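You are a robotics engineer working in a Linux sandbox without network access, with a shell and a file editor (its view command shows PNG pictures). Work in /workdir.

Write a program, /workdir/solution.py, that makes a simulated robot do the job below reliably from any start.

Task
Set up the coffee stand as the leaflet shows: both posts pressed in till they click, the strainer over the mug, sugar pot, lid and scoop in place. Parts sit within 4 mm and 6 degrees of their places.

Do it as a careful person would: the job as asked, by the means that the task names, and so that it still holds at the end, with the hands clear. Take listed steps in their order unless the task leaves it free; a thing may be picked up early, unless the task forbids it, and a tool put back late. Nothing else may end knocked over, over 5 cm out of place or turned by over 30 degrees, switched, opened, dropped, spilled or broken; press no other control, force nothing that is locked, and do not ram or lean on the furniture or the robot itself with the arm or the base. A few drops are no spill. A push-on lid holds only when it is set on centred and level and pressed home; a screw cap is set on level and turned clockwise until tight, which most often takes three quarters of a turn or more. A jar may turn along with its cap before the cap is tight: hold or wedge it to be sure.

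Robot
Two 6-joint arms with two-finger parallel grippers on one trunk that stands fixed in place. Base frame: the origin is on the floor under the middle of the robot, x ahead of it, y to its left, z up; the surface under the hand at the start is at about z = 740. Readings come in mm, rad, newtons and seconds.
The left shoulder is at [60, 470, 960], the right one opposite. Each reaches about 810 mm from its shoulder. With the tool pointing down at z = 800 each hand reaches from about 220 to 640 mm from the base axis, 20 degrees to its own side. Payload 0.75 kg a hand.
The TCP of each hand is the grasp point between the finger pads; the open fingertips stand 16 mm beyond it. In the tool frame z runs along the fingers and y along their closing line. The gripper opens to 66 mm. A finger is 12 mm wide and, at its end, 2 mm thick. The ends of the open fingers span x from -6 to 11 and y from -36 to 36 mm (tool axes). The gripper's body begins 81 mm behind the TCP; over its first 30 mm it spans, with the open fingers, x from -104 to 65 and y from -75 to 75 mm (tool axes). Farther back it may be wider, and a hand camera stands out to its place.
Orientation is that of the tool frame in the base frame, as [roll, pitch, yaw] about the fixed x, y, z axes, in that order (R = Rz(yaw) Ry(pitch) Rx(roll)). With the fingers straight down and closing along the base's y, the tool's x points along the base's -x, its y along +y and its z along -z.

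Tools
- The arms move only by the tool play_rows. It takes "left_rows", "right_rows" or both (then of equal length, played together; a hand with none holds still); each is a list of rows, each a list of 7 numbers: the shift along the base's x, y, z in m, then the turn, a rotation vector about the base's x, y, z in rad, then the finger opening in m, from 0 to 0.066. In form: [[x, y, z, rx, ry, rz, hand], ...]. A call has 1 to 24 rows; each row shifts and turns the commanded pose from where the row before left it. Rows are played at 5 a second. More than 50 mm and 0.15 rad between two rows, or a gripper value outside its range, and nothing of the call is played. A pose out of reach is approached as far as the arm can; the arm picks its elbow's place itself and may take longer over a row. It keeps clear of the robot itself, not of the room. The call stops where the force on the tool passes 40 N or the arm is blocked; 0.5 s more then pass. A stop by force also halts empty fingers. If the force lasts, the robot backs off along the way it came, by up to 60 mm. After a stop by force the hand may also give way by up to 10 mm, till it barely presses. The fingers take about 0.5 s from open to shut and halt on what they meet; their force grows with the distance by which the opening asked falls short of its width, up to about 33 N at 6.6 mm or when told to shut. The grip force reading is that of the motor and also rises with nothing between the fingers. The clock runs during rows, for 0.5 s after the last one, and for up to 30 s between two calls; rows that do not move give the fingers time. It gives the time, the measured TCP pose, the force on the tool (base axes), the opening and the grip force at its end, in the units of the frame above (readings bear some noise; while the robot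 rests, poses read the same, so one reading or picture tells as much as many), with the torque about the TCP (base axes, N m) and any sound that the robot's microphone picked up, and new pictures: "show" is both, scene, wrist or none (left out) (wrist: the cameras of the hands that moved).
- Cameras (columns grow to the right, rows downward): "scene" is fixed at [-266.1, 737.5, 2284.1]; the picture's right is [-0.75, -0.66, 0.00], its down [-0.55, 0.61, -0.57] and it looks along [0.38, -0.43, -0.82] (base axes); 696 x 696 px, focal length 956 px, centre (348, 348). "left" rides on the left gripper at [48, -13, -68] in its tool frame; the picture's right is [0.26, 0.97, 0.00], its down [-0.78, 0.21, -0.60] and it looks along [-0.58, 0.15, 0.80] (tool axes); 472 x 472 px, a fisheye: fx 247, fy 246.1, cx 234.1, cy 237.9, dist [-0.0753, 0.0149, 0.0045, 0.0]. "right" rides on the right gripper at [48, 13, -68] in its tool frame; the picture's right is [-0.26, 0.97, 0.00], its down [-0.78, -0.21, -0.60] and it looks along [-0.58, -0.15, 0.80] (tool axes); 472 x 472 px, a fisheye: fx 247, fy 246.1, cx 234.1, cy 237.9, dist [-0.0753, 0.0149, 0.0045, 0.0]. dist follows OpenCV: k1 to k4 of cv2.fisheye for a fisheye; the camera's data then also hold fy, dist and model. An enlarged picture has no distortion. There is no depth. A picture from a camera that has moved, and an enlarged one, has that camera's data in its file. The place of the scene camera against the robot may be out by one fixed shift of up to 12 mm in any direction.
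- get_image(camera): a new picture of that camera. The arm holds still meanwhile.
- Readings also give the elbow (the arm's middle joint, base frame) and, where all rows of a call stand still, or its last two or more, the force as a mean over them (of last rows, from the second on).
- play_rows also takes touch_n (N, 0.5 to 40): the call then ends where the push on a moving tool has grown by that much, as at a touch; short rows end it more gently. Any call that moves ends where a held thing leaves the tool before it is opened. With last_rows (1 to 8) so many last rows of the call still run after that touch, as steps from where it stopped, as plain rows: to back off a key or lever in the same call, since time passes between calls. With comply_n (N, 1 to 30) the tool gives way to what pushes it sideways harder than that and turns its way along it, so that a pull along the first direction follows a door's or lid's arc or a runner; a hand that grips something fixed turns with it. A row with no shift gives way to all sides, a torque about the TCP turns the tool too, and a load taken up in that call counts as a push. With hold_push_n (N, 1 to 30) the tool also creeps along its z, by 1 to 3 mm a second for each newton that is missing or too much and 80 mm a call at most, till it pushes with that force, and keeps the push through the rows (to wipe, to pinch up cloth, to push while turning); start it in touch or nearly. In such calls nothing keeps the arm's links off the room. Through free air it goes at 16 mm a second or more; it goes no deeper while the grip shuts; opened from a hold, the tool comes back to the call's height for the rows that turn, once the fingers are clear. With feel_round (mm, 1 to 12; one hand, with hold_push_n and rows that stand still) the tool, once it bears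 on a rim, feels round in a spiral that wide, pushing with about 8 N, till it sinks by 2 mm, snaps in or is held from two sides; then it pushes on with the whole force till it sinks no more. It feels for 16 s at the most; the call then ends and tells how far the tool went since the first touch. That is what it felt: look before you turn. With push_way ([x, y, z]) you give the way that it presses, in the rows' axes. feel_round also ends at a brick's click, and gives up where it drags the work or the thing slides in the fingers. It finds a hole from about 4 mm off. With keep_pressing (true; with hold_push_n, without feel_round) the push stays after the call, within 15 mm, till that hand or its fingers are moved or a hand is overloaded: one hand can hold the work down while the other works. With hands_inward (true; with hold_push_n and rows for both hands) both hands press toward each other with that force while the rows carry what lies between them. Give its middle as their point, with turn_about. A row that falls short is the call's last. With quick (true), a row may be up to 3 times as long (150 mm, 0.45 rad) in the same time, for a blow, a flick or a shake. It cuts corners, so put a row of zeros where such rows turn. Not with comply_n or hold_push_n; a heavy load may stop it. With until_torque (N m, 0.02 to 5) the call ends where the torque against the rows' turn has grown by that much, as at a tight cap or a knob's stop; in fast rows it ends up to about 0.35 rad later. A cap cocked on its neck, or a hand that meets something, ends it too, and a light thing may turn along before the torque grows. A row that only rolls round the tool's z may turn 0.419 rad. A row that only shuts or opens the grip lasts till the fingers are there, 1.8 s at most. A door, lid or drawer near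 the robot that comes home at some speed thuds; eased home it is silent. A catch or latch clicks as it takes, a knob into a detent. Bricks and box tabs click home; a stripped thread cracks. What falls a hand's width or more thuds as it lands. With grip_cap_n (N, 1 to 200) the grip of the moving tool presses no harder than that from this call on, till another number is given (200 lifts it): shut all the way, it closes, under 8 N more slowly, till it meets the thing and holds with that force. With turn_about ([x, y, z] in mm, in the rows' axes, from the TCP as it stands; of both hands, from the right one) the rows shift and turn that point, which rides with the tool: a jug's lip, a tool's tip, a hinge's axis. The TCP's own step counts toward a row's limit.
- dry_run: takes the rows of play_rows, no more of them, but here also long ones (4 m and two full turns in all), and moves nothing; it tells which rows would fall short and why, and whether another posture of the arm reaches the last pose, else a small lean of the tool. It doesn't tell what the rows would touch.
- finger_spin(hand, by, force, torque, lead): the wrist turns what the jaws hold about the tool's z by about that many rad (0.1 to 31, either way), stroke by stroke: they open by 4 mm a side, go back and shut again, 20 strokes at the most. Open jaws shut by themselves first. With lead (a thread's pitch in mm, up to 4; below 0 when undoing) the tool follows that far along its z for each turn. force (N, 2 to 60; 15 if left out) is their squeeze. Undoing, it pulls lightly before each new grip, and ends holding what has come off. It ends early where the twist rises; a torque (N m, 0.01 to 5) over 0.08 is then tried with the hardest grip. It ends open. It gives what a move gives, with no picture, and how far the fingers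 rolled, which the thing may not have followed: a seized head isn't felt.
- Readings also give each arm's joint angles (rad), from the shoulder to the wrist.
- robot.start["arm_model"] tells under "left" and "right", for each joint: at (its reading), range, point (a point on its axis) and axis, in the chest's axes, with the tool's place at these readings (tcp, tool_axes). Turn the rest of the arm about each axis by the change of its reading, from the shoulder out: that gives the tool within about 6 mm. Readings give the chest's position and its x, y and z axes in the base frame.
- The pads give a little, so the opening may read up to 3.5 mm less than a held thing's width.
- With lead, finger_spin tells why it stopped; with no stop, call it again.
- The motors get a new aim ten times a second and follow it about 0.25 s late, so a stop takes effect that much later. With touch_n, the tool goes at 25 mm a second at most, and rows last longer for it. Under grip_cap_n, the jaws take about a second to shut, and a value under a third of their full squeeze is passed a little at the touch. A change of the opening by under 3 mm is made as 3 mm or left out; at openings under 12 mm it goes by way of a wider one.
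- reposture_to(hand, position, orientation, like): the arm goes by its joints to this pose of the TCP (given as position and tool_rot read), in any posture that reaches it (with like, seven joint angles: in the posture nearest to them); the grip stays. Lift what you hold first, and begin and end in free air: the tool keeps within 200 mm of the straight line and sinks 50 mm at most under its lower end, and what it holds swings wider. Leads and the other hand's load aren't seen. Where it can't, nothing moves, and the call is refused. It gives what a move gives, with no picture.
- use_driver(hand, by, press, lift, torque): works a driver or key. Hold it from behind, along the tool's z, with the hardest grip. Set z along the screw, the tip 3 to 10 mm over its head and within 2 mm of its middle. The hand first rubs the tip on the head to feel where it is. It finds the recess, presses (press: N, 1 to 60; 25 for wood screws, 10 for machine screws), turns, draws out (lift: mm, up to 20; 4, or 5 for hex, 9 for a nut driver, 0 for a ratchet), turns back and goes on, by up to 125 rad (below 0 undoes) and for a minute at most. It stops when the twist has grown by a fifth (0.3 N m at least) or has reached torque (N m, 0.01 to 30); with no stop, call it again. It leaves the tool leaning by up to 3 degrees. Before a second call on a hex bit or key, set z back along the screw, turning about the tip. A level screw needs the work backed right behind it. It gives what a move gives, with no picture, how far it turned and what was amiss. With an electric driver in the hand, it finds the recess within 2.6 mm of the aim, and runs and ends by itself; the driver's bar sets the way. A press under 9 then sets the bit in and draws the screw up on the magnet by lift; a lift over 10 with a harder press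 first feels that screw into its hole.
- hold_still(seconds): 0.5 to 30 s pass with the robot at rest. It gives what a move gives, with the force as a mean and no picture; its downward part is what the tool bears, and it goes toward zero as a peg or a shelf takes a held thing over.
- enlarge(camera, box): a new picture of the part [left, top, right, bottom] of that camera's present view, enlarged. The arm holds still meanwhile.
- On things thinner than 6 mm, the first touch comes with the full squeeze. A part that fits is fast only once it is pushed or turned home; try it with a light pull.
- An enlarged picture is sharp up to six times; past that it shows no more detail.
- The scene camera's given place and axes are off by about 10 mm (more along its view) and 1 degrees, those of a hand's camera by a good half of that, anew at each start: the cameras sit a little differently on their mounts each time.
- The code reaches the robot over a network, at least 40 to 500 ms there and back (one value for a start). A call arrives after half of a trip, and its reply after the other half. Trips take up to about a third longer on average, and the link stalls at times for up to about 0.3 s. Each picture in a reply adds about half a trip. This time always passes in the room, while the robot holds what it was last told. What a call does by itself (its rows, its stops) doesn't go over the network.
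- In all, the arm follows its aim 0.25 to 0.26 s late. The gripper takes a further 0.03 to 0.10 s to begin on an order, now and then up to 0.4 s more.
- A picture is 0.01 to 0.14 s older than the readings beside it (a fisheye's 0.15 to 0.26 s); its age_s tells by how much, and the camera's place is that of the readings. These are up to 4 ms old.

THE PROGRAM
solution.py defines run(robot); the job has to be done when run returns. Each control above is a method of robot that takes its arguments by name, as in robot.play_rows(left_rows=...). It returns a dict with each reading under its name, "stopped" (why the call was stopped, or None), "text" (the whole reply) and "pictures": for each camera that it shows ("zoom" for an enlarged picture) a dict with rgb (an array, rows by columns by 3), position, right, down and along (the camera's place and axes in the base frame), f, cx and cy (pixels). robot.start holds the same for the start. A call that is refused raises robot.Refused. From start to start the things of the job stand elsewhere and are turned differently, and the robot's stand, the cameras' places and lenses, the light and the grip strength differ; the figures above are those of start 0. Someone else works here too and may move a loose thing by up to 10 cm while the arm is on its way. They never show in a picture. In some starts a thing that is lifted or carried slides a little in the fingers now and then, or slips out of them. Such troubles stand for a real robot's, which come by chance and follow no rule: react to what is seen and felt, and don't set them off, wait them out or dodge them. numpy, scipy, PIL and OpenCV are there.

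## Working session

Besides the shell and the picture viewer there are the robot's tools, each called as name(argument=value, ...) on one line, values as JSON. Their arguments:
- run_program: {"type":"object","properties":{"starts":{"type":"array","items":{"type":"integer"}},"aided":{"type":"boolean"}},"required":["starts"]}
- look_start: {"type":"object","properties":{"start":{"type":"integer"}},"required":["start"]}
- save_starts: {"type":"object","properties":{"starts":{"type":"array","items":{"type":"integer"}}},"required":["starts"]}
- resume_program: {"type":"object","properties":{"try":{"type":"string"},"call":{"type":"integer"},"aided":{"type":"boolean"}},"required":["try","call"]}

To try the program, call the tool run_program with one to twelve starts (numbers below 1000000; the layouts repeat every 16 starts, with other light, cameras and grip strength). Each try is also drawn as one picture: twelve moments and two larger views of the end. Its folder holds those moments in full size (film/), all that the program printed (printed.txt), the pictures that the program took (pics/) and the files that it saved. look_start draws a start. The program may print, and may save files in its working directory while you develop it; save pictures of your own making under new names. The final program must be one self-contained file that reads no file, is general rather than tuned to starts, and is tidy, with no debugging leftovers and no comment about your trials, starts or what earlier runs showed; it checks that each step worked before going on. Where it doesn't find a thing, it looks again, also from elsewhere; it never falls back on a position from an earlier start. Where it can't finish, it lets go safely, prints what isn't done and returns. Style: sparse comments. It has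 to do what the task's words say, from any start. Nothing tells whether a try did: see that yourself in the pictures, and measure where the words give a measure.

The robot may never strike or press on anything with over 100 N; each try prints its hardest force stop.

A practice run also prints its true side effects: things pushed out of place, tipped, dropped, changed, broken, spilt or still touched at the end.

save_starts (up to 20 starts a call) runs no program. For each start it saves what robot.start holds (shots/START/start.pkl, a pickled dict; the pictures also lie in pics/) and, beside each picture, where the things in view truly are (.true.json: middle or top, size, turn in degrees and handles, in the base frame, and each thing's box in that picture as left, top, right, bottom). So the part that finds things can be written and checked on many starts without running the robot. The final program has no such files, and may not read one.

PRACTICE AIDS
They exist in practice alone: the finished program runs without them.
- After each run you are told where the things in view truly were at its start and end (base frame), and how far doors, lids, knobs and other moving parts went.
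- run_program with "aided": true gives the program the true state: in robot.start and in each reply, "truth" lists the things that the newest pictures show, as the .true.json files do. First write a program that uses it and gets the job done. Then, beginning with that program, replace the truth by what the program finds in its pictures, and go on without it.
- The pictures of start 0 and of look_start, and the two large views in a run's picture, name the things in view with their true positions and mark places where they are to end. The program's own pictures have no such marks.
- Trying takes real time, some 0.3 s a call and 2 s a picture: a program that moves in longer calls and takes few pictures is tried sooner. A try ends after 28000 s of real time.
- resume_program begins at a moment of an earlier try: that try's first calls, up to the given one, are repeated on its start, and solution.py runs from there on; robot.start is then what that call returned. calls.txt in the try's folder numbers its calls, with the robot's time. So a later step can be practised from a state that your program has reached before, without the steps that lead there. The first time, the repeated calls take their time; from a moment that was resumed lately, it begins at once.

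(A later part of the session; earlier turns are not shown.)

```bash
cd /workdir; ls; ls src dev; wc -l src/*.py; cat /tmp/opt.py; cat dev/mk.sh; cat dev/drop.py; cat dev/dbg.py
```

```text
dev
dev_old
pics
runs
shots
solution.py
src
src_old
src_v2
src_v3
src_v4
start0
dev:
base.py
bundle.py
dbg.py
drop.py
e1.py
e2.py
e3.py
e4.py
e5.py
e6.py
e7.py
ev.sh
fing.py
fitshape.py
fric.py
kin0.py
lib.py
log.py
mk.sh
mont.py
noise.py
plans.sh
rect.py
shapefit.py
shapes0.py
sol_012.py
sol_013.py
sub.py
t_hand.py
t_hand2.py
t_hand3.py
t_mug.py
t_plan.py
t_refit.py
t_survey.py
t_why.py

src:
a_geom.py
b_shape.py
c_parts.py
d_view.py
e_arm.py
f_world.py
g_plan.py
h_job.py
   100 src/a_geom.py
   179 src/b_shape.py
   103 src/c_parts.py
   221 src/d_view.py
   265 src/e_arm.py
   455 src/f_world.py
   413 src/g_plan.py
   541 src/h_job.py
  2277 total
SEED = 1
DROPS = "mug pot lid scoop post yoke strainer".split()
cd /workdir; cat src/*.py dev/dbg.py $* > solution.py; python3 -c "import ast;ast.parse(open('solution.py').read())"


# ======== practice: let go of parts on purpose in mid-carry
_D = dict(armed=False, done=set(), rng=None, k=None)
_place = Job.place
def _pl(j, t, leg):
    if _D['rng'] is None: _D['rng'] = np.random.default_rng(int(abs(j.arms[0].robot.start['left_position'][0]) * 1000) + SEED)
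    if t.name not in _D['done'] and t.name.split('_')[0] in DROPS and (leg.spot is t.goal or _D['rng'].random() < 0.5):
        _D['armed'] = True
    try: return _place(j, t, leg)
    finally: _D['armed'] = False
Job.place = _pl
_send, _row = Arm.send, Arm.row
def _sn(a, aims, rest=0, **k):
    if not (_D['armed'] and a.held and len(aims) >= 4): return _send(a, aims, rest, **k)
    t, n = a.held, int(_D['rng'].integers(1, len(aims)))
    _D['armed'] = False; _D['done'].add(t.name); _D['k'] = n
    try: _send(a, aims[:n + 3], 2, **k)
    except Lost: pass
    _D['k'] = None; a.set_aim(a.q)
    note('DROP', t.name, n, 'of', len(aims), t.middle)
    raise Lost(t)
def _rw(a, T):
    if _D['k'] is not None:
        _D['k'] -= 1
        if _D['k'] < 0: a.grip = min(OPEN, a.width + 9)
    return _row(a, T)
Arm.send, Arm.row = _sn, _rw
_search = Job.search
def _se(j, t):
    _search(j, t)
    tr = [x for x in _S['truth'] if _NAMES.get(x['name']) == t.name.split('_')[0]]
    note('DROP found', t.name, None if t.T is None else (t.middle.round(), t.T[2, :3].round(2), t.support and t.support.name), [(x['centre'], x['tilt']) for x in tr])
Job.search = _se


# ======== debugging wrapper
import pickle, time as _time, traceback
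np.set_printoptions(suppress=True, linewidth=250, precision=1)
_S = dict(clock=0.0, calls=0, snaps=[], truth={}, pic=None, replies=[])
_NAMES={'stand base':'base','coffee scoop':'scoop','enamel mug':'mug','sugar pot':'pot','sugar pot lid':'lid','ring yoke':'yoke','flannel strainer':'strainer','turned post':'post','strainer beaker':'beaker','yoke rest':'rest','peg block':'block'}
def note(*a):
    line = ' '.join((f'{x:.1f}' if isinstance(x, float) else str(x)).replace('\n', ' | ') for x in a)
    with open('log.txt', 'a') as f: f.write(f"{_S['clock']:6.1f} #{_S['calls']} {line}\n")
    if line.startswith('====='): print(f"{_S['clock']:.0f}", line[6:], end='; ')
class _Robot:
    def __init__(s, r): s._r = r; s.start = r.start; s.Refused = r.Refused
    def __getattr__(s, n):
        f = getattr(s._r, n)
        def g(**k):
            try: rep = f(**k)
            except Exception as e:
                note('REFUSED', n, e); raise
            _S['calls'] += 1; _S['clock'] = rep.get('clock', _S['clock'])
            if rep.get('truth'): _S['truth'] = rep['truth']
            if rep.get('stopped'): note('STOP', n, rep['stopped'])
            for l in rep['text'].split('\n'):
                if any(x in l for x in ('sound', 'heard', 'thud', 'click', 'reach')): note('TEXT', l[:200])
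            _S['replies'].append((n, k, {a: b for a, b in rep.items() if a != 'pictures'}, {c: {a: b for a, b in p.items() if a != 'rgb'} for c, p in (rep.get('pictures') or {}).items()}))
            return rep
        return g
_view_init = View.__init__
def _vi(s, p, a):
    _view_init(s, p, a); s.call = _S['calls']; s.truth = _S['truth']
View.__init__ = _vi
def _state(w):
    return dict(P=w.P.astype(np.float32), arms=[(a.offsets.copy(), a.camera.copy(), a.white, a.q.copy(), a.opening, a.grip) for a in w.arms],
                things={t.name: (t.T, t.rest, t.holder and t.holder.side, t.support and t.support.name, t.seat, t.depth) for t in w.things})
def _err(view, t):
    c = [x for x in view.truth if _NAMES.get(x['name']) == t.name.split('_')[0]]
    if not c or t.T is None: return ''
    m = apply(t.pose, {'mug': (0, -10, 28), 'strainer': (0, -24, -24)}.get(t.name, t.kind.mid)); x = min(c, key=lambda x: norm(m - x['centre']))
    return f"err{m - x['centre']} true{x['centre']} yaw{x['yaw']:.0f}/{yaw_of(t.pose) / DEG:.0f} tilt{x['tilt']}/{tilt_of(t.pose) / DEG:.0f}"
_sight = World.sight
def _si(w, view, t, *a, **k):
    st = _state(w); A = inv(view.arm.tool_at(view.q)) @ t.T if not t.holder else t.T
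    r = _sight(w, view, t, *a, **k)
    B = inv(view.arm.tool_at(view.q)) @ t.T if not t.holder else t.T; d = between(A, B); R = view.tool[:3, :3]
    _S['snaps'].append((view.call, t.name, view.arm.side, view.q, view.opening, view.f, view.centre, st, t.fit.T, r))
    note(f"   see {t.name}{'*' * bool(t.holder)} p{view.call} {r} q{t.fit.quality:.2f} c{t.fit.cover:.0f} d{R @ d[:3]}{R @ d[3:] / DEG}", _err(view, t))
    return r
World.sight = _si
def _wrap(cls, name, fmt):
    f = getattr(cls, name)
    def g(*a, **k):
        t = _time.process_time(); r = f(*a, **k); note(fmt(r, *a, **k), f'[{_time.process_time() - t:.1f}s]'); return r
    setattr(cls, name, g)
_wrap(World, 'find', lambda r, w, t, *a, **k: f"  find {t.name} {r:.2f} up{t.T[2, :3] if r else None} of {len(a[1])}")
_wrap(Job, 'plan', lambda r, j, t, *a, **k: f"PLAN {t.name} " + ('none' if not r else f"{r.arm.side} cost{r.cost:.1f} w{r.grip.width} gc{r.grip.cost:.1f} lean{math.acos(-r.pick[2, 2]) / DEG:.0f}>{math.acos(-r.drop[2, 2]) / DEG:.0f} to {r.spot.support and r.spot.support.name}{r.spot.T[:3, 3]}"))
for _n in ('make_room', 'rake', 'open_route'): _wrap(Job, _n, lambda r, j, t, _n=_n: f'REMEDY {_n} {t.name} {r}')
_wrap(Arm, 'settle', lambda r, a, T, p=(0, 0, 0), *x, **k: f"  settle {apply(T, p) - apply(a.tool, p)}{between(a.tool, T)[3:] / DEG} f{a.force}")
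_wrap(Arm, 'set_grip', lambda r, a, o, *x, **k: f"  grip {o} -> {a.opening:.1f} f{a.force}")
_run = run
def run(robot):
    try: _run(_Robot(robot))
    except Exception: note(traceback.format_exc()); print(traceback.format_exc()[-600:])
    finally: pickle.dump(_S, open('dbg.pkl', 'wb'))
```

```bash
cd /workdir; cat src/h_job.py
```

```text
# ---------------------------------------------------------------- the job

# Where the left hand stands to look over the table: x, y, z, heading, lean and roll. The right one mirrors it.
LOOKOUTS = [(300, 400, 1070, 0, -5, 0), (510, 390, 1040, -25, 5, 25), (450, 150, 1020, -20, 0, -10), (270, 130, 1040, -45, -8, 10)]
FURTHER_LOOKOUTS = [(580, 260, 1000, 10, 15, 0), (540, 520, 1020, -50, 0, 0), (330, 0, 990, -20, 15, 0), (300, 330, 1020, -90, 0, 30)]
# Shifts for new tries at a hole: along the line of sight, where a picture tells least, and across it.
ASIDE = np.array([(0, 0, 0), (0, 0, 0), (-1.6, 0, 0), (1.6, 0, 0), (0, 1.3, 0), (0, -1.3, 0), (-3.3, 0, 0), (3.3, 0, 0)])


class Stuck(Exception):
    """A step cannot be done."""


class NoRoute(Stuck):
    """No chain of carries leads there, as things stand."""


class Job:
    def __init__(self, robot):
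        self.arms = [Arm(robot, side) for side in ("left", "right")]
        self.world = World(self.arms)
        self.shunned, self.troubles = [], {}

    @contextlib.contextmanager
    def attempt(self):
        """Ends at a setback, which the next attempt is to make good."""
        try:
            yield
        except Setback as setback:
            note("SETBACK", setback)
            if isinstance(setback, Lost):
                self.forget(setback.thing)

    def lookout(self, arm, place):
        x, y, z, heading, lean, roll = place
        R = rot_z(-arm.sign * heading * DEG) @ rot_y(-lean * DEG) @ DOWN @ rot_z(arm.sign * roll * DEG)
        return arm.solve(pose(R, (x, -arm.sign * y, z)))

    def finger_view(self, arm):
        return arm.shoot(apply(arm.tool, [p for side in (1, -1) for p in finger_corners(arm.opening, side, -8, 30)]))

    def survey(self):
        """Looks over the table from above, calibrating each camera by its fingers on the way."""
        w, views = self.world, []
        for arm in self.arms * 2:
            if np.abs(arm.q - PARK).max() > 0.1:
                with self.attempt():
                    arm.send([arm.aim + arm.inverse(shifted(arm.read, max(0.0, 1060 - arm.read[2, 3]) * Z)) - arm.q])
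                with self.attempt():
                    arm.resync(PARK)
        for arm in self.arms:
            wide, close = [], []
            for k, place in enumerate(LOOKOUTS):
                arm.grip = 30 if k == 1 else OPEN
                arm.go(np.linspace(arm.q, self.lookout(arm, place), 8)[1:], rest=4)
                wide.append(arm.shoot())
                if k < 2:
                    close.append(self.finger_view(arm))
            arm.go(np.linspace(arm.q, PARK, 8)[1:])
            balance_white(arm, wide)
            for view in close:
                view.develop()
                w.sight_fingers(view)
            views += wide
        w.find_all(views)

    # ------------------------------------------------------------ going and looking

    def park(self, arm):
        if np.abs(arm.q - PARK).max() > 0.1:
            arm.go(find_way(self.world, arm, PARK), rest=0)
            arm.resync(PARK)

    def travel(self, arm, T):
        q = arm.solve(T)
        if not within(q):
            raise Setback("the %s arm cannot reach that far" % arm.side)
        self.park(self.arms[arm is self.arms[0]])
        arm.go(find_way(self.world, arm, q), rest=4)
        self.world.drift(arm)

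    def above(self, arm, T, heights):
        """The first of these heights over T that the arm reaches with room to spare."""
        room = self.world.room()
        for height in heights:
            U = shifted(T, height * Z)
            if np.isfinite(strain(arm, U)) and room.hand_gap(arm, arm.solve(U), arm.grip) > 8:
                return U
        return T

    def frame(self, arm, *clouds, margin=8.0):
        P = np.vstack(clouds)
        return arm.shoot(np.vstack([P + d for d in np.vstack([np.eye(3), -np.eye(3)]) * margin]))

    def check_scene(self, view, *but):
        """Looks anew for each thing in the view that is not where it was."""
        w = self.world
        for thing in w.known(*but, w.leaflet, w.beaker):
            if not thing.holder and view.inside(view.project(thing.middle), 25) and w.sight(view, thing) is False:
                if thing.quality < 0.3 and not thing.support:
                    w.look_for(thing, [view], thing.middle, 1.3)

    def forget(self, thing):
        """Gives up a thing's place, or the belief that it is in the hand."""
        arm = thing.holder
        thing.last = Spot(thing.pose) if arm or not thing.support else Spot(thing.seat, thing.support, thing.depth)
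        thing.T = thing.holder = thing.support = None
        thing.depth, thing.astray = 0.0, thing in self.world.parts
        if arm:
            arm.held = None
            arm.set_grip(thing.grip.opening, 3)

    def stands(self, point):
        """The free hands' lookouts, those first that see the point best."""
        stands = [(arm, arm.tool_at(self.lookout(arm, place))) for arm in self.arms for place in LOOKOUTS + FURTHER_LOOKOUTS
                  if not arm.held]
        return sorted(stands, key=lambda stand: norm((apply(stand[1], (-80, 0, 280)) - point)[:2]))

    def search(self, thing):
        """Looks over the table for a thing whose place is not known."""
        w, last = self.world, thing.last
        spots = [spot for spot in (last, thing.goal) if spot and spot.support and all(g.T is not None for g in spot.guides)]
        point = last.T[:3, 3] if last in spots or (last and not last.support) else np.array([500, 0, TABLE_Z])
        spots = [spot for spot in spots if norm((spot.T[:3, 3] - point)[:2]) < 30]
        for arm, T in self.stands(point):
            with self.attempt():
                arm.grip = OPEN
                self.travel(arm, T)
                view = arm.shoot()
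                self.check_scene(view)
                if w.find_seated(thing, [view], spots, 0.6) or w.look_for(thing, [view], least=1.2):
                    return
        thing.last = None

    def locate(self, *needed):
        """Searches for these things, where they are not known, and for whatever has gone missing."""
        for thing in self.world.things:
            if thing.T is None and (thing.last or thing in needed):
                self.search(thing)
            if thing.T is None and thing in needed:
                thing.astray = thing in self.world.parts
                raise Stuck("the %s is nowhere to be seen" % thing.name)

    def watch(self, arm, thing, margin):
        """A close look at a thing that is about to be taken."""
        w, before = self.world, thing.T
        view = self.frame(arm, thing.cloud, margin=margin)
        if thing is w.scoop and not thing.support and margin > 5:
            w.turn_over(view, thing)
        seen = w.sight(view, thing)
        if seen is False and (thing.support or not w.look_for(thing, [view, arm.shoot()], thing.middle, 1.25)):
            raise Lost(thing)
        if seen and thing.kind.handle:
            w.aim_handle(thing, [view])
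        change = between(before, thing.T)
        if norm(change[:3]) > 25 or (thing.kind.fold and norm(change[3:]) > 0.25):
            raise Replan("the %s lies elsewhere" % thing.name)

    def watch_held(self, arm, view):
        """Updates where the held thing sits in the fingers."""
        w, thing = self.world, arm.held
        for slack, gate in ((0.15, 12), (1.5, 30), (12, 40)):
            w.slacken(thing, slack * np.array([0.4, 0.08, 0.5, 0.004, 0.015, 0.005]))
            if w.sight(view, thing, gate=gate) is not False:
                break

    # ------------------------------------------------------------ taking and leaving

    def take(self, thing, leg):
        """Brings the fingers round the thing, guided by the hand's camera, and shuts them."""
        w, arm, grip = self.world, leg.arm, leg.grip
        local = inv(thing.T) @ leg.pick

        def target(back):
            return thing.T @ local @ pose(p=-back * Z)

        arm.grip = grip.opening
        self.travel(arm, self.above(arm, target(grip.standoff), (80, 55, 30)))
        self.check_scene(arm.shoot(), thing)
        self.watch(arm, thing, 20)
        self.travel(arm, target(grip.standoff))
        self.watch(arm, thing, 8)
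        try:
            arm.settle(target(grip.standoff), near=1.5, tilt=0.03)
            arm.glide(target(7), touch_n=15)
            self.watch(arm, thing, 5)
            arm.settle(target(5), near=1.2, tilt=0.05)
            arm.close_in(target(0))
            if norm(between(arm.tool, target(0))[:3]) > 2:
                arm.close_in(target(-0.5))
            note("  at", between(arm.tool, target(0))[:3], arm.force)
            arm.set_grip(0, 5)
            if abs(arm.opening - grip.width + 1) > 4 or arm.opening < 0.3:
                raise Setback("the fingers shut to %.0f mm on the %s" % (arm.opening, thing.name))
        except Setback:
            arm.set_grip(grip.opening, 3)
            arm.glide(arm.tool @ pose(p=-grip.standoff * Z))
            raise
        if thing is w.strainer and not thing.support and thing.depth:
            w.put(w.beaker, flat_pose(*thing.T[:2, 3], TABLE_Z), (1, 1, 1, 0.01, 0.01, 0.01), BEAKER.rests[0], by=arm)
        T = inv(arm.tool) @ thing.T
        T[1, 3] -= (T @ local)[1, 3]
        w.put(thing, T, np.full(6, 1e-3), holder=arm)
        w.slacken(thing, (1.3, 0.7, 1.3, 0.04, 0.035, 0.04))
        arm.held, arm.width, thing.grip = thing, arm.opening, grip

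    def pick(self, thing, leg):
        arm, lift = leg.arm, Spot(thing.T, None, thing.depth).lift
        self.take(thing, leg)
        thing.depth = 0.0
        arm.glide(shifted(arm.tool, lift * Z), 8)
        self.watch_held(arm, self.frame(arm, thing.cloud))

    def place(self, thing, leg):
        w, arm, spot = self.world, leg.arm, leg.spot
        twist = inv(spot.T) @ leg.drop @ thing.T

        def target(up):
            return shifted(spot.T @ twist, up * Z) @ inv(thing.T)

        def look(wide=False):
            ring = apply(spot.T, [(x, y, spot.depth) for x in (-40, 40) for y in (-40, 40)])
            low = thing.cloud[thing.cloud[:, 2] < thing.cloud[:, 2].min() + (70 if thing.kind is POST else 110)]
            view = arm.shoot() if wide else self.frame(arm, low, ring)
            self.watch_held(arm, view)
            for guide in spot.guides:
                if w.sight(view, guide) is False and wide and guide.quality < 0.3 and guide in (w.base, w.block):
                    raise Lost(guide)

        self.travel(arm, self.above(arm, target(spot.lift), (30, 15)))
        if spot.support:
            look(True)
            look()
            if isinstance(spot, Stroke):
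                return self.draw(arm, thing, spot, target, look)
            if spot.depth > 20:
                arm.settle(target(spot.depth + 9), thing.T[:3, 3], 1.5)
                look()
            self.insert(arm, thing, spot, target, look)
        else:
            view = arm.shoot()
            self.check_scene(view)
            self.watch_held(arm, self.frame(arm, thing.cloud))
            low = max(-0.5, -headroom(target(0), arm.opening)[0])
            arm.settle(target(low + 4.5), thing.T[:3, 3], 2.0, 0.025)
            arm.close_in(target(low), thing.T[:3, 3])
        self.let_go(arm, spot)

    def insert(self, arm, thing, spot, target, look):
        """Lowers the held thing into its spot. Where it stands up on the rim, it is lifted and tried a little aside."""
        def height():
            return thing.pose[2, 3] - spot.T[2, 3]

        entry, tilt = min(spot.depth, 20), 0.012 if thing.kind is YOKE else 0.025
        sight = (thing.pose - arm.tool @ arm.camera)[:2, 3]
        for aside in ASIDE @ rot_z(math.atan2(sight[1], sight[0])).T:
            arm.settle(shifted(target(entry + 9), aside), thing.T[:3, 3], 3.0, tilt)
            look()
            for up in (5.5, 3):
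                arm.close_in(shifted(target(entry + up), aside), thing.T[:3, 3], 0.7)
                note("  stair", height() - entry, (thing.pose[:3, 3] - spot.T[:3, 3] - aside)[:2])
            look()
            foot = thing.T[:3, 3]
            if norm((thing.pose[:3, 3] - spot.T[:3, 3] - aside)[:2]) > 0.9:
                arm.close_in(shifted(target(entry + 1.7), aside), foot, 0.7)
                note("  stair", height() - entry, (thing.pose[:3, 3] - spot.T[:3, 3] - aside)[:2])
            arm.close_in(shifted(target(entry - 5), aside), foot)
            note("entry", height() - entry, (thing.pose[:3, 3] - spot.T[:3, 3])[:2], arm.force)
            if height() < entry - 2.3:
                down = shifted(target(0), (thing.pose[:3, 3] - spot.T[:3, 3]) * [1, 1, 0])
                arm.follow(arm.line(shifted(down, -1.5 * Z)), 4, 2)
                note("down", height(), arm.force)
                if height() > 2.2 and thing.kind is not POST:
                    arm.press(down, foot, -6 * Z)
                    note("pressed", height(), arm.force)
                if height() < (5.5 if thing.kind is POST else 2.8):
                    break
            if thing.fast:
                break
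            arm.inch(foot, (entry + 9 - height()) * Z)
        else:
            arm.glide(shifted(arm.tool, 15 * Z))
            raise Setback("the %s does not go in" % thing.name)
        if spot.clicks and not thing.fast:
            self.push_home(arm, thing, down, (11, 16, 22))
        arm.relax()
        look()
        note("seen", between(spot.T, thing.pose) * [1, 1, 1, 57, 57, 57])

    def push_home(self, arm, post, T, forces):
        """Presses the post in with growing force till it clicks, or slides in the fingers."""
        for force in forces:
            stopped = arm.press(T, post.T[:3, 3], -force * Z)
            note("press", force, arm.tool[2, 3] - T[2, 3], arm.force, stopped, post.fast)
            if post.fast or stopped or arm.tool[2, 3] < T[2, 3] - 5:
                break

    def draw(self, arm, post, stroke, target, look):
        """Lowers the post's foot behind a thing and pulls that along."""
        w, thing, foot, way = self.world, stroke.support, post.T[:3, 3], unit(stroke.pull)
        arm.settle(target(10), foot, 2.0, 0.025)
        look()
        for up in (4, 0):
            arm.close_in(target(up), foot, 0.7)
        start = post.pose[:3, 3]
        arm.follow(arm.line(shifted(target(0), stroke.pull)), 5, 3, touch_n=20)
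        note("drawn", post.pose[:3, 3] - start, post.pose[2, 3] - TABLE_Z, arm.force)
        drawn = max(0.0, (post.pose[:3, 3] - start) @ way - 10)
        w.put(thing, shifted(thing.T, way * drawn), (8, 8, 1, 0.01, 0.01, 0.3), thing.rest, by=arm)
        arm.glide(shifted(arm.tool, 30 * Z - 10 * way), 8)
        w.look_for(thing, [self.frame(arm, thing.cloud, margin=35)], thing.middle, 1.25)

    def let_go(self, arm, spot):
        w, thing = self.world, arm.held
        T, grip = thing.pose, thing.grip
        arm.held = None
        arm.set_grip(grip.opening, 4)
        thing.depth, thing.astray = spot.depth, not spot.support and spot.rest is None
        doubt = np.array([1, 1, 1, 0.03, 0.03, 0.04]) * (1 + 2 * thing.astray)
        w.put(thing, spot.T if thing.fast else T, doubt, spot.rest, support=spot.support, by=arm)
        thing.level()
        arm.glide(arm.tool @ pose(p=-grip.standoff * Z), 8, 4)
        view = self.frame(arm, thing.cloud, margin=25)
        for guide in spot.guides:
            w.sight(view, guide)
        if spot.support and not thing.fast:
            thing.seat = settled(thing.seat, inv(spot.support.T) @ spot.T)
        if w.sight(view, thing) is False and not thing.fast:
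            raise Lost(thing)

    def press_again(self, post):
        """Presses on the shoulder of a post that stands in its hole but has not clicked."""
        w = self.world
        leg = find_route(w, w.room(post), post, [post.goal], [], self.shunned, pin_grips() + grips_of(POST))
        if not leg:
            raise NoRoute("no hand gets at the post to press it")
        self.shunned.append((leg.arm, leg.pick))
        self.take(post, leg)
        self.push_home(leg.arm, post, shifted(leg.arm.tool, -3 * Z), (13, 19, 25, 31))
        leg.arm.relax()
        self.watch_held(leg.arm, self.frame(leg.arm, post.cloud))
        self.let_go(leg.arm, post.goal)

    # ------------------------------------------------------------ routes

    def stops(self, thing, room):
        """Where the thing may wait between two grips."""
        w, stops = self.world, table_spots(self.world, thing, room)
        if thing.kind is STRAINER and w.beaker.T is not None:
            stops += Spot(pose(p=BEAKER_TOP * Z), w.beaker, SOCK).turns(0)
        if thing.kind is POST:
            stops += w.sockets(w.base, w.block)
        if thing.kind is SCOOP:
            stops += [turn for spot in w.sockets(w.base, w.block) for turn in spot.turns(0.5)[::2]]
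        return stops

    def plan(self, thing, goals, without=()):
        """The first leg of a route to one of the goals, or None."""
        room = self.world.room(thing, *without)
        route = functools.partial(find_route, self.world, room, thing, goals, shunned=self.shunned)
        leg = route([])
        if not goals or (leg and leg.cost < REGRIP + 0.3 + min(goal.toll for goal in goals)):
            return leg
        stops = self.stops(thing, room)
        if thing.kind.fold == 1 and thing.goal in goals:
            stops += thing.goal.turns(0)
        return route(stops) or leg or (route(stops, least_gap=-3) if thing.tight or thing.holder else None)

    def carry(self, thing, goals):
        """Takes the thing to one of the goals, by as many legs and new tries as that needs."""
        for tried in range(16):
            with self.attempt():
                self.locate(thing, *(guide for goal in goals for guide in goal.guides))
                if thing.fast or (tried and any(goal.holds(thing) for goal in goals)):
                    return
                leg, held = self.plan(thing, goals), bool(thing.holder)
                if not leg:
                    raise NoRoute("no hand can bring the %s there" % thing.name)
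                try:
                    (self.place if held else self.pick)(thing, leg)
                except Setback as setback:
                    if not isinstance(setback, (Replan, Lost)):
                        self.shunned.append((leg.arm, leg.drop if held else leg.pick))
                    raise
                if held and leg.spot in goals:
                    return
        raise Stuck("the %s did not get there" % thing.name)

    def places_aside(self, other, leg):
        """The stops at which the other thing leaves the leg's route free."""
        return [spot for spot in self.stops(other, self.world.room(other)) if leg.passes(apply(spot.T, other.kind.cloud))]

    def make_room(self, thing):
        """Moves one or two other loose parts aside, if that opens a route for the thing."""
        ends = thing.middle, thing.goal.T[:3, 3]
        gaps = {part: min(norm((part.middle - end)[:2]) for end in ends) for part in self.world.parts
                if part is not thing and part.T is not None and not part.done and not part.fast}
        loose = sorted((part for part in gaps if gaps[part] < 320), key=gaps.get)[:4]
        if not loose or not self.plan(thing, [thing.goal], loose):
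            return False
        for group in [*itertools.combinations(loose, 1), *itertools.combinations(loose, 2)]:
            leg = self.plan(thing, [thing.goal], group)
            for other in group if leg else ():
                places = self.places_aside(other, leg) if not leg.passes(other.cloud) else []
                if places and self.plan(other, places):
                    self.carry(other, places)
                    return True
        return False

    def rake(self, thing):
        """Draws a thing that no hand can take into reach, with a loose post for a rake."""
        w = self.world
        if thing.depth or self.plan(thing, self.stops(thing, w.room(thing))):
            return False
        goals = strokes(w, thing)
        legs = {post: self.plan(post, goals) for post in w.posts if post is not thing and post.T is not None and not post.fast}
        post = min(filter(legs.get, legs), key=lambda post: legs[post].cost, default=None)
        if post:
            self.carry(post, goals)
            leg = self.plan(thing, [thing.goal])
            self.carry(post, (leg and self.places_aside(post, leg)) or w.sockets(w.block, w.base))
        return bool(post)

    def open_route(self, thing):
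        """Moves other parts aside, failing that lets the hand pass closer, and failing that rakes."""
        if self.make_room(thing):
            return True
        tight, thing.tight = thing.tight, True
        return not tight or self.rake(thing)

    def set_down(self):
        """Frees the hands: to a proper stop if they can, else onto whatever lies below."""
        for arm in self.arms:
            if arm.held:
                with contextlib.suppress(Stuck):
                    self.carry(arm.held, self.stops(arm.held, self.world.room()))
            if arm.held:
                room, P = self.world.room(), arm.held.cloud
                drop = (P[:, 2] - np.maximum(room.heights[room.cells(P)], TABLE_Z)).min()
                with self.attempt():
                    arm.glide(shifted(arm.tool, -max(0, min(drop, *headroom(arm.tool, arm.opening))) * Z), 8)
            if arm.held:
                self.forget(arm.held)

    # ------------------------------------------------------------ the steps

    def steps(self):
        """The leaflet's steps, as a part and its goal."""
        w, floor, left = self.world, BASE_TOP - RECESS, self.arms[0].shoulder
        yield w.mug, Spot(flat_pose(*MUG_SPOT, floor), w.base, RECESS)
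        yield w.pot, Spot(flat_pose(*POT_SPOT, floor), w.base, RECESS)
        yield w.lid, Spot(flat_pose(0, 0, POT_TOP - LID_PLUG), w.pot, LID_PLUG)
        yield w.scoop, Spot(flat_pose(*SCOOP_SPOT, BASE_TOP - SCOOP_HOLE), w.base, SCOOP_HOLE)
        self.locate(w.base)
        holes, posts = [Spot(flat_pose(*hole, BASE_TOP - PEG), w.base, PEG, clicks=True) for hole in POST_SPOTS], list(w.posts)
        for hole in sorted(holes, key=lambda hole: -norm(hole.T[:3, 3] - left)):
            posts.sort(key=lambda post: (not hole.holds(post, 8), any(other.holds(post, 8) for other in holes),
                                         np.inf if post.T is None else norm(post.middle - left)))
            yield posts.pop(0), hole
        yield w.yoke, Bridge(w.base, w.posts)
        yield w.strainer, Cradle(w.base, w.yoke)

    def finish(self, thing):
        """Works at one step till the part is seen in its place."""
        for tried in range(8):
            with self.attempt():
                self.locate(thing, *thing.goal.guides)
                if thing.done and (tried > 2 or thing.goal.holds(thing, 6, 3.5)):
                    return
                try:
                    if thing.goal.clicks and not thing.fast and thing.goal.holds(thing, 6):
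                        self.press_again(thing)
                    else:
                        self.carry(thing, [thing.goal])
                except NoRoute:
                    if thing.holder:
                        self.set_down()
                    elif not self.open_route(thing):
                        raise
        if not thing.done:
            raise Stuck("it would not stay in its place")

    def inspect(self):
        """Looks at the stand with each hand, and gives up the place of a part that neither sees there."""
        w = self.world
        misses = {part: 0 for part in w.parts if part.done}
        for arm in self.arms if misses else ():
            with self.attempt():
                arm.grip = OPEN
                self.travel(arm, next(T for other, T in self.stands(w.base.middle) if other is arm))
                view = self.frame(arm, w.base.cloud, *(part.cloud for part in misses), margin=15)
                w.sight(view, w.base)
                for part in misses:
                    seen = w.sight(view, part)
                    misses[part] += -1 if seen else seen is False and part.quality < 0.3
        for part in misses:
            if misses[part] > 0:
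                self.forget(part)

    def work(self):
        self.survey()
        for _ in range(3):
            for thing, goal in self.steps():
                thing.goal = goal
                if not thing.done and all(guide.goal.holds(guide, 6) for guide in goal.guides if guide.goal):
                    try:
                        self.finish(thing)
                        note("=====", thing.name)
                    except Stuck as stuck:
                        note("=====", thing.name, stuck)
                        self.troubles[thing] = stuck
                        self.set_down()
            self.inspect()
            if all(part.done for part in self.world.parts):
                return

    def withdraw(self):
        self.set_down()
        for arm in self.arms * 2:
            with self.attempt():
                self.park(arm)


def settled(seat, spot):
    """Where a part comes to rest in its spot when it is let go: level and at its height."""
    T = inv(spot) @ seat
    return spot @ flat_pose(*np.clip(T[:2, 3], -1.5, 1.5), 0, yaw_of(T))


def run(robot):
    job = Job(robot)
    try:
        job.work()
    except (Setback, Stuck) as trouble:
        print("Stopped:", trouble)
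    job.withdraw()
    for part in job.world.parts:
        if not part.done:
            print("Not done: the %s (%s)" % (part.name, job.troubles.get(part, "it was not seen in its place")))
```

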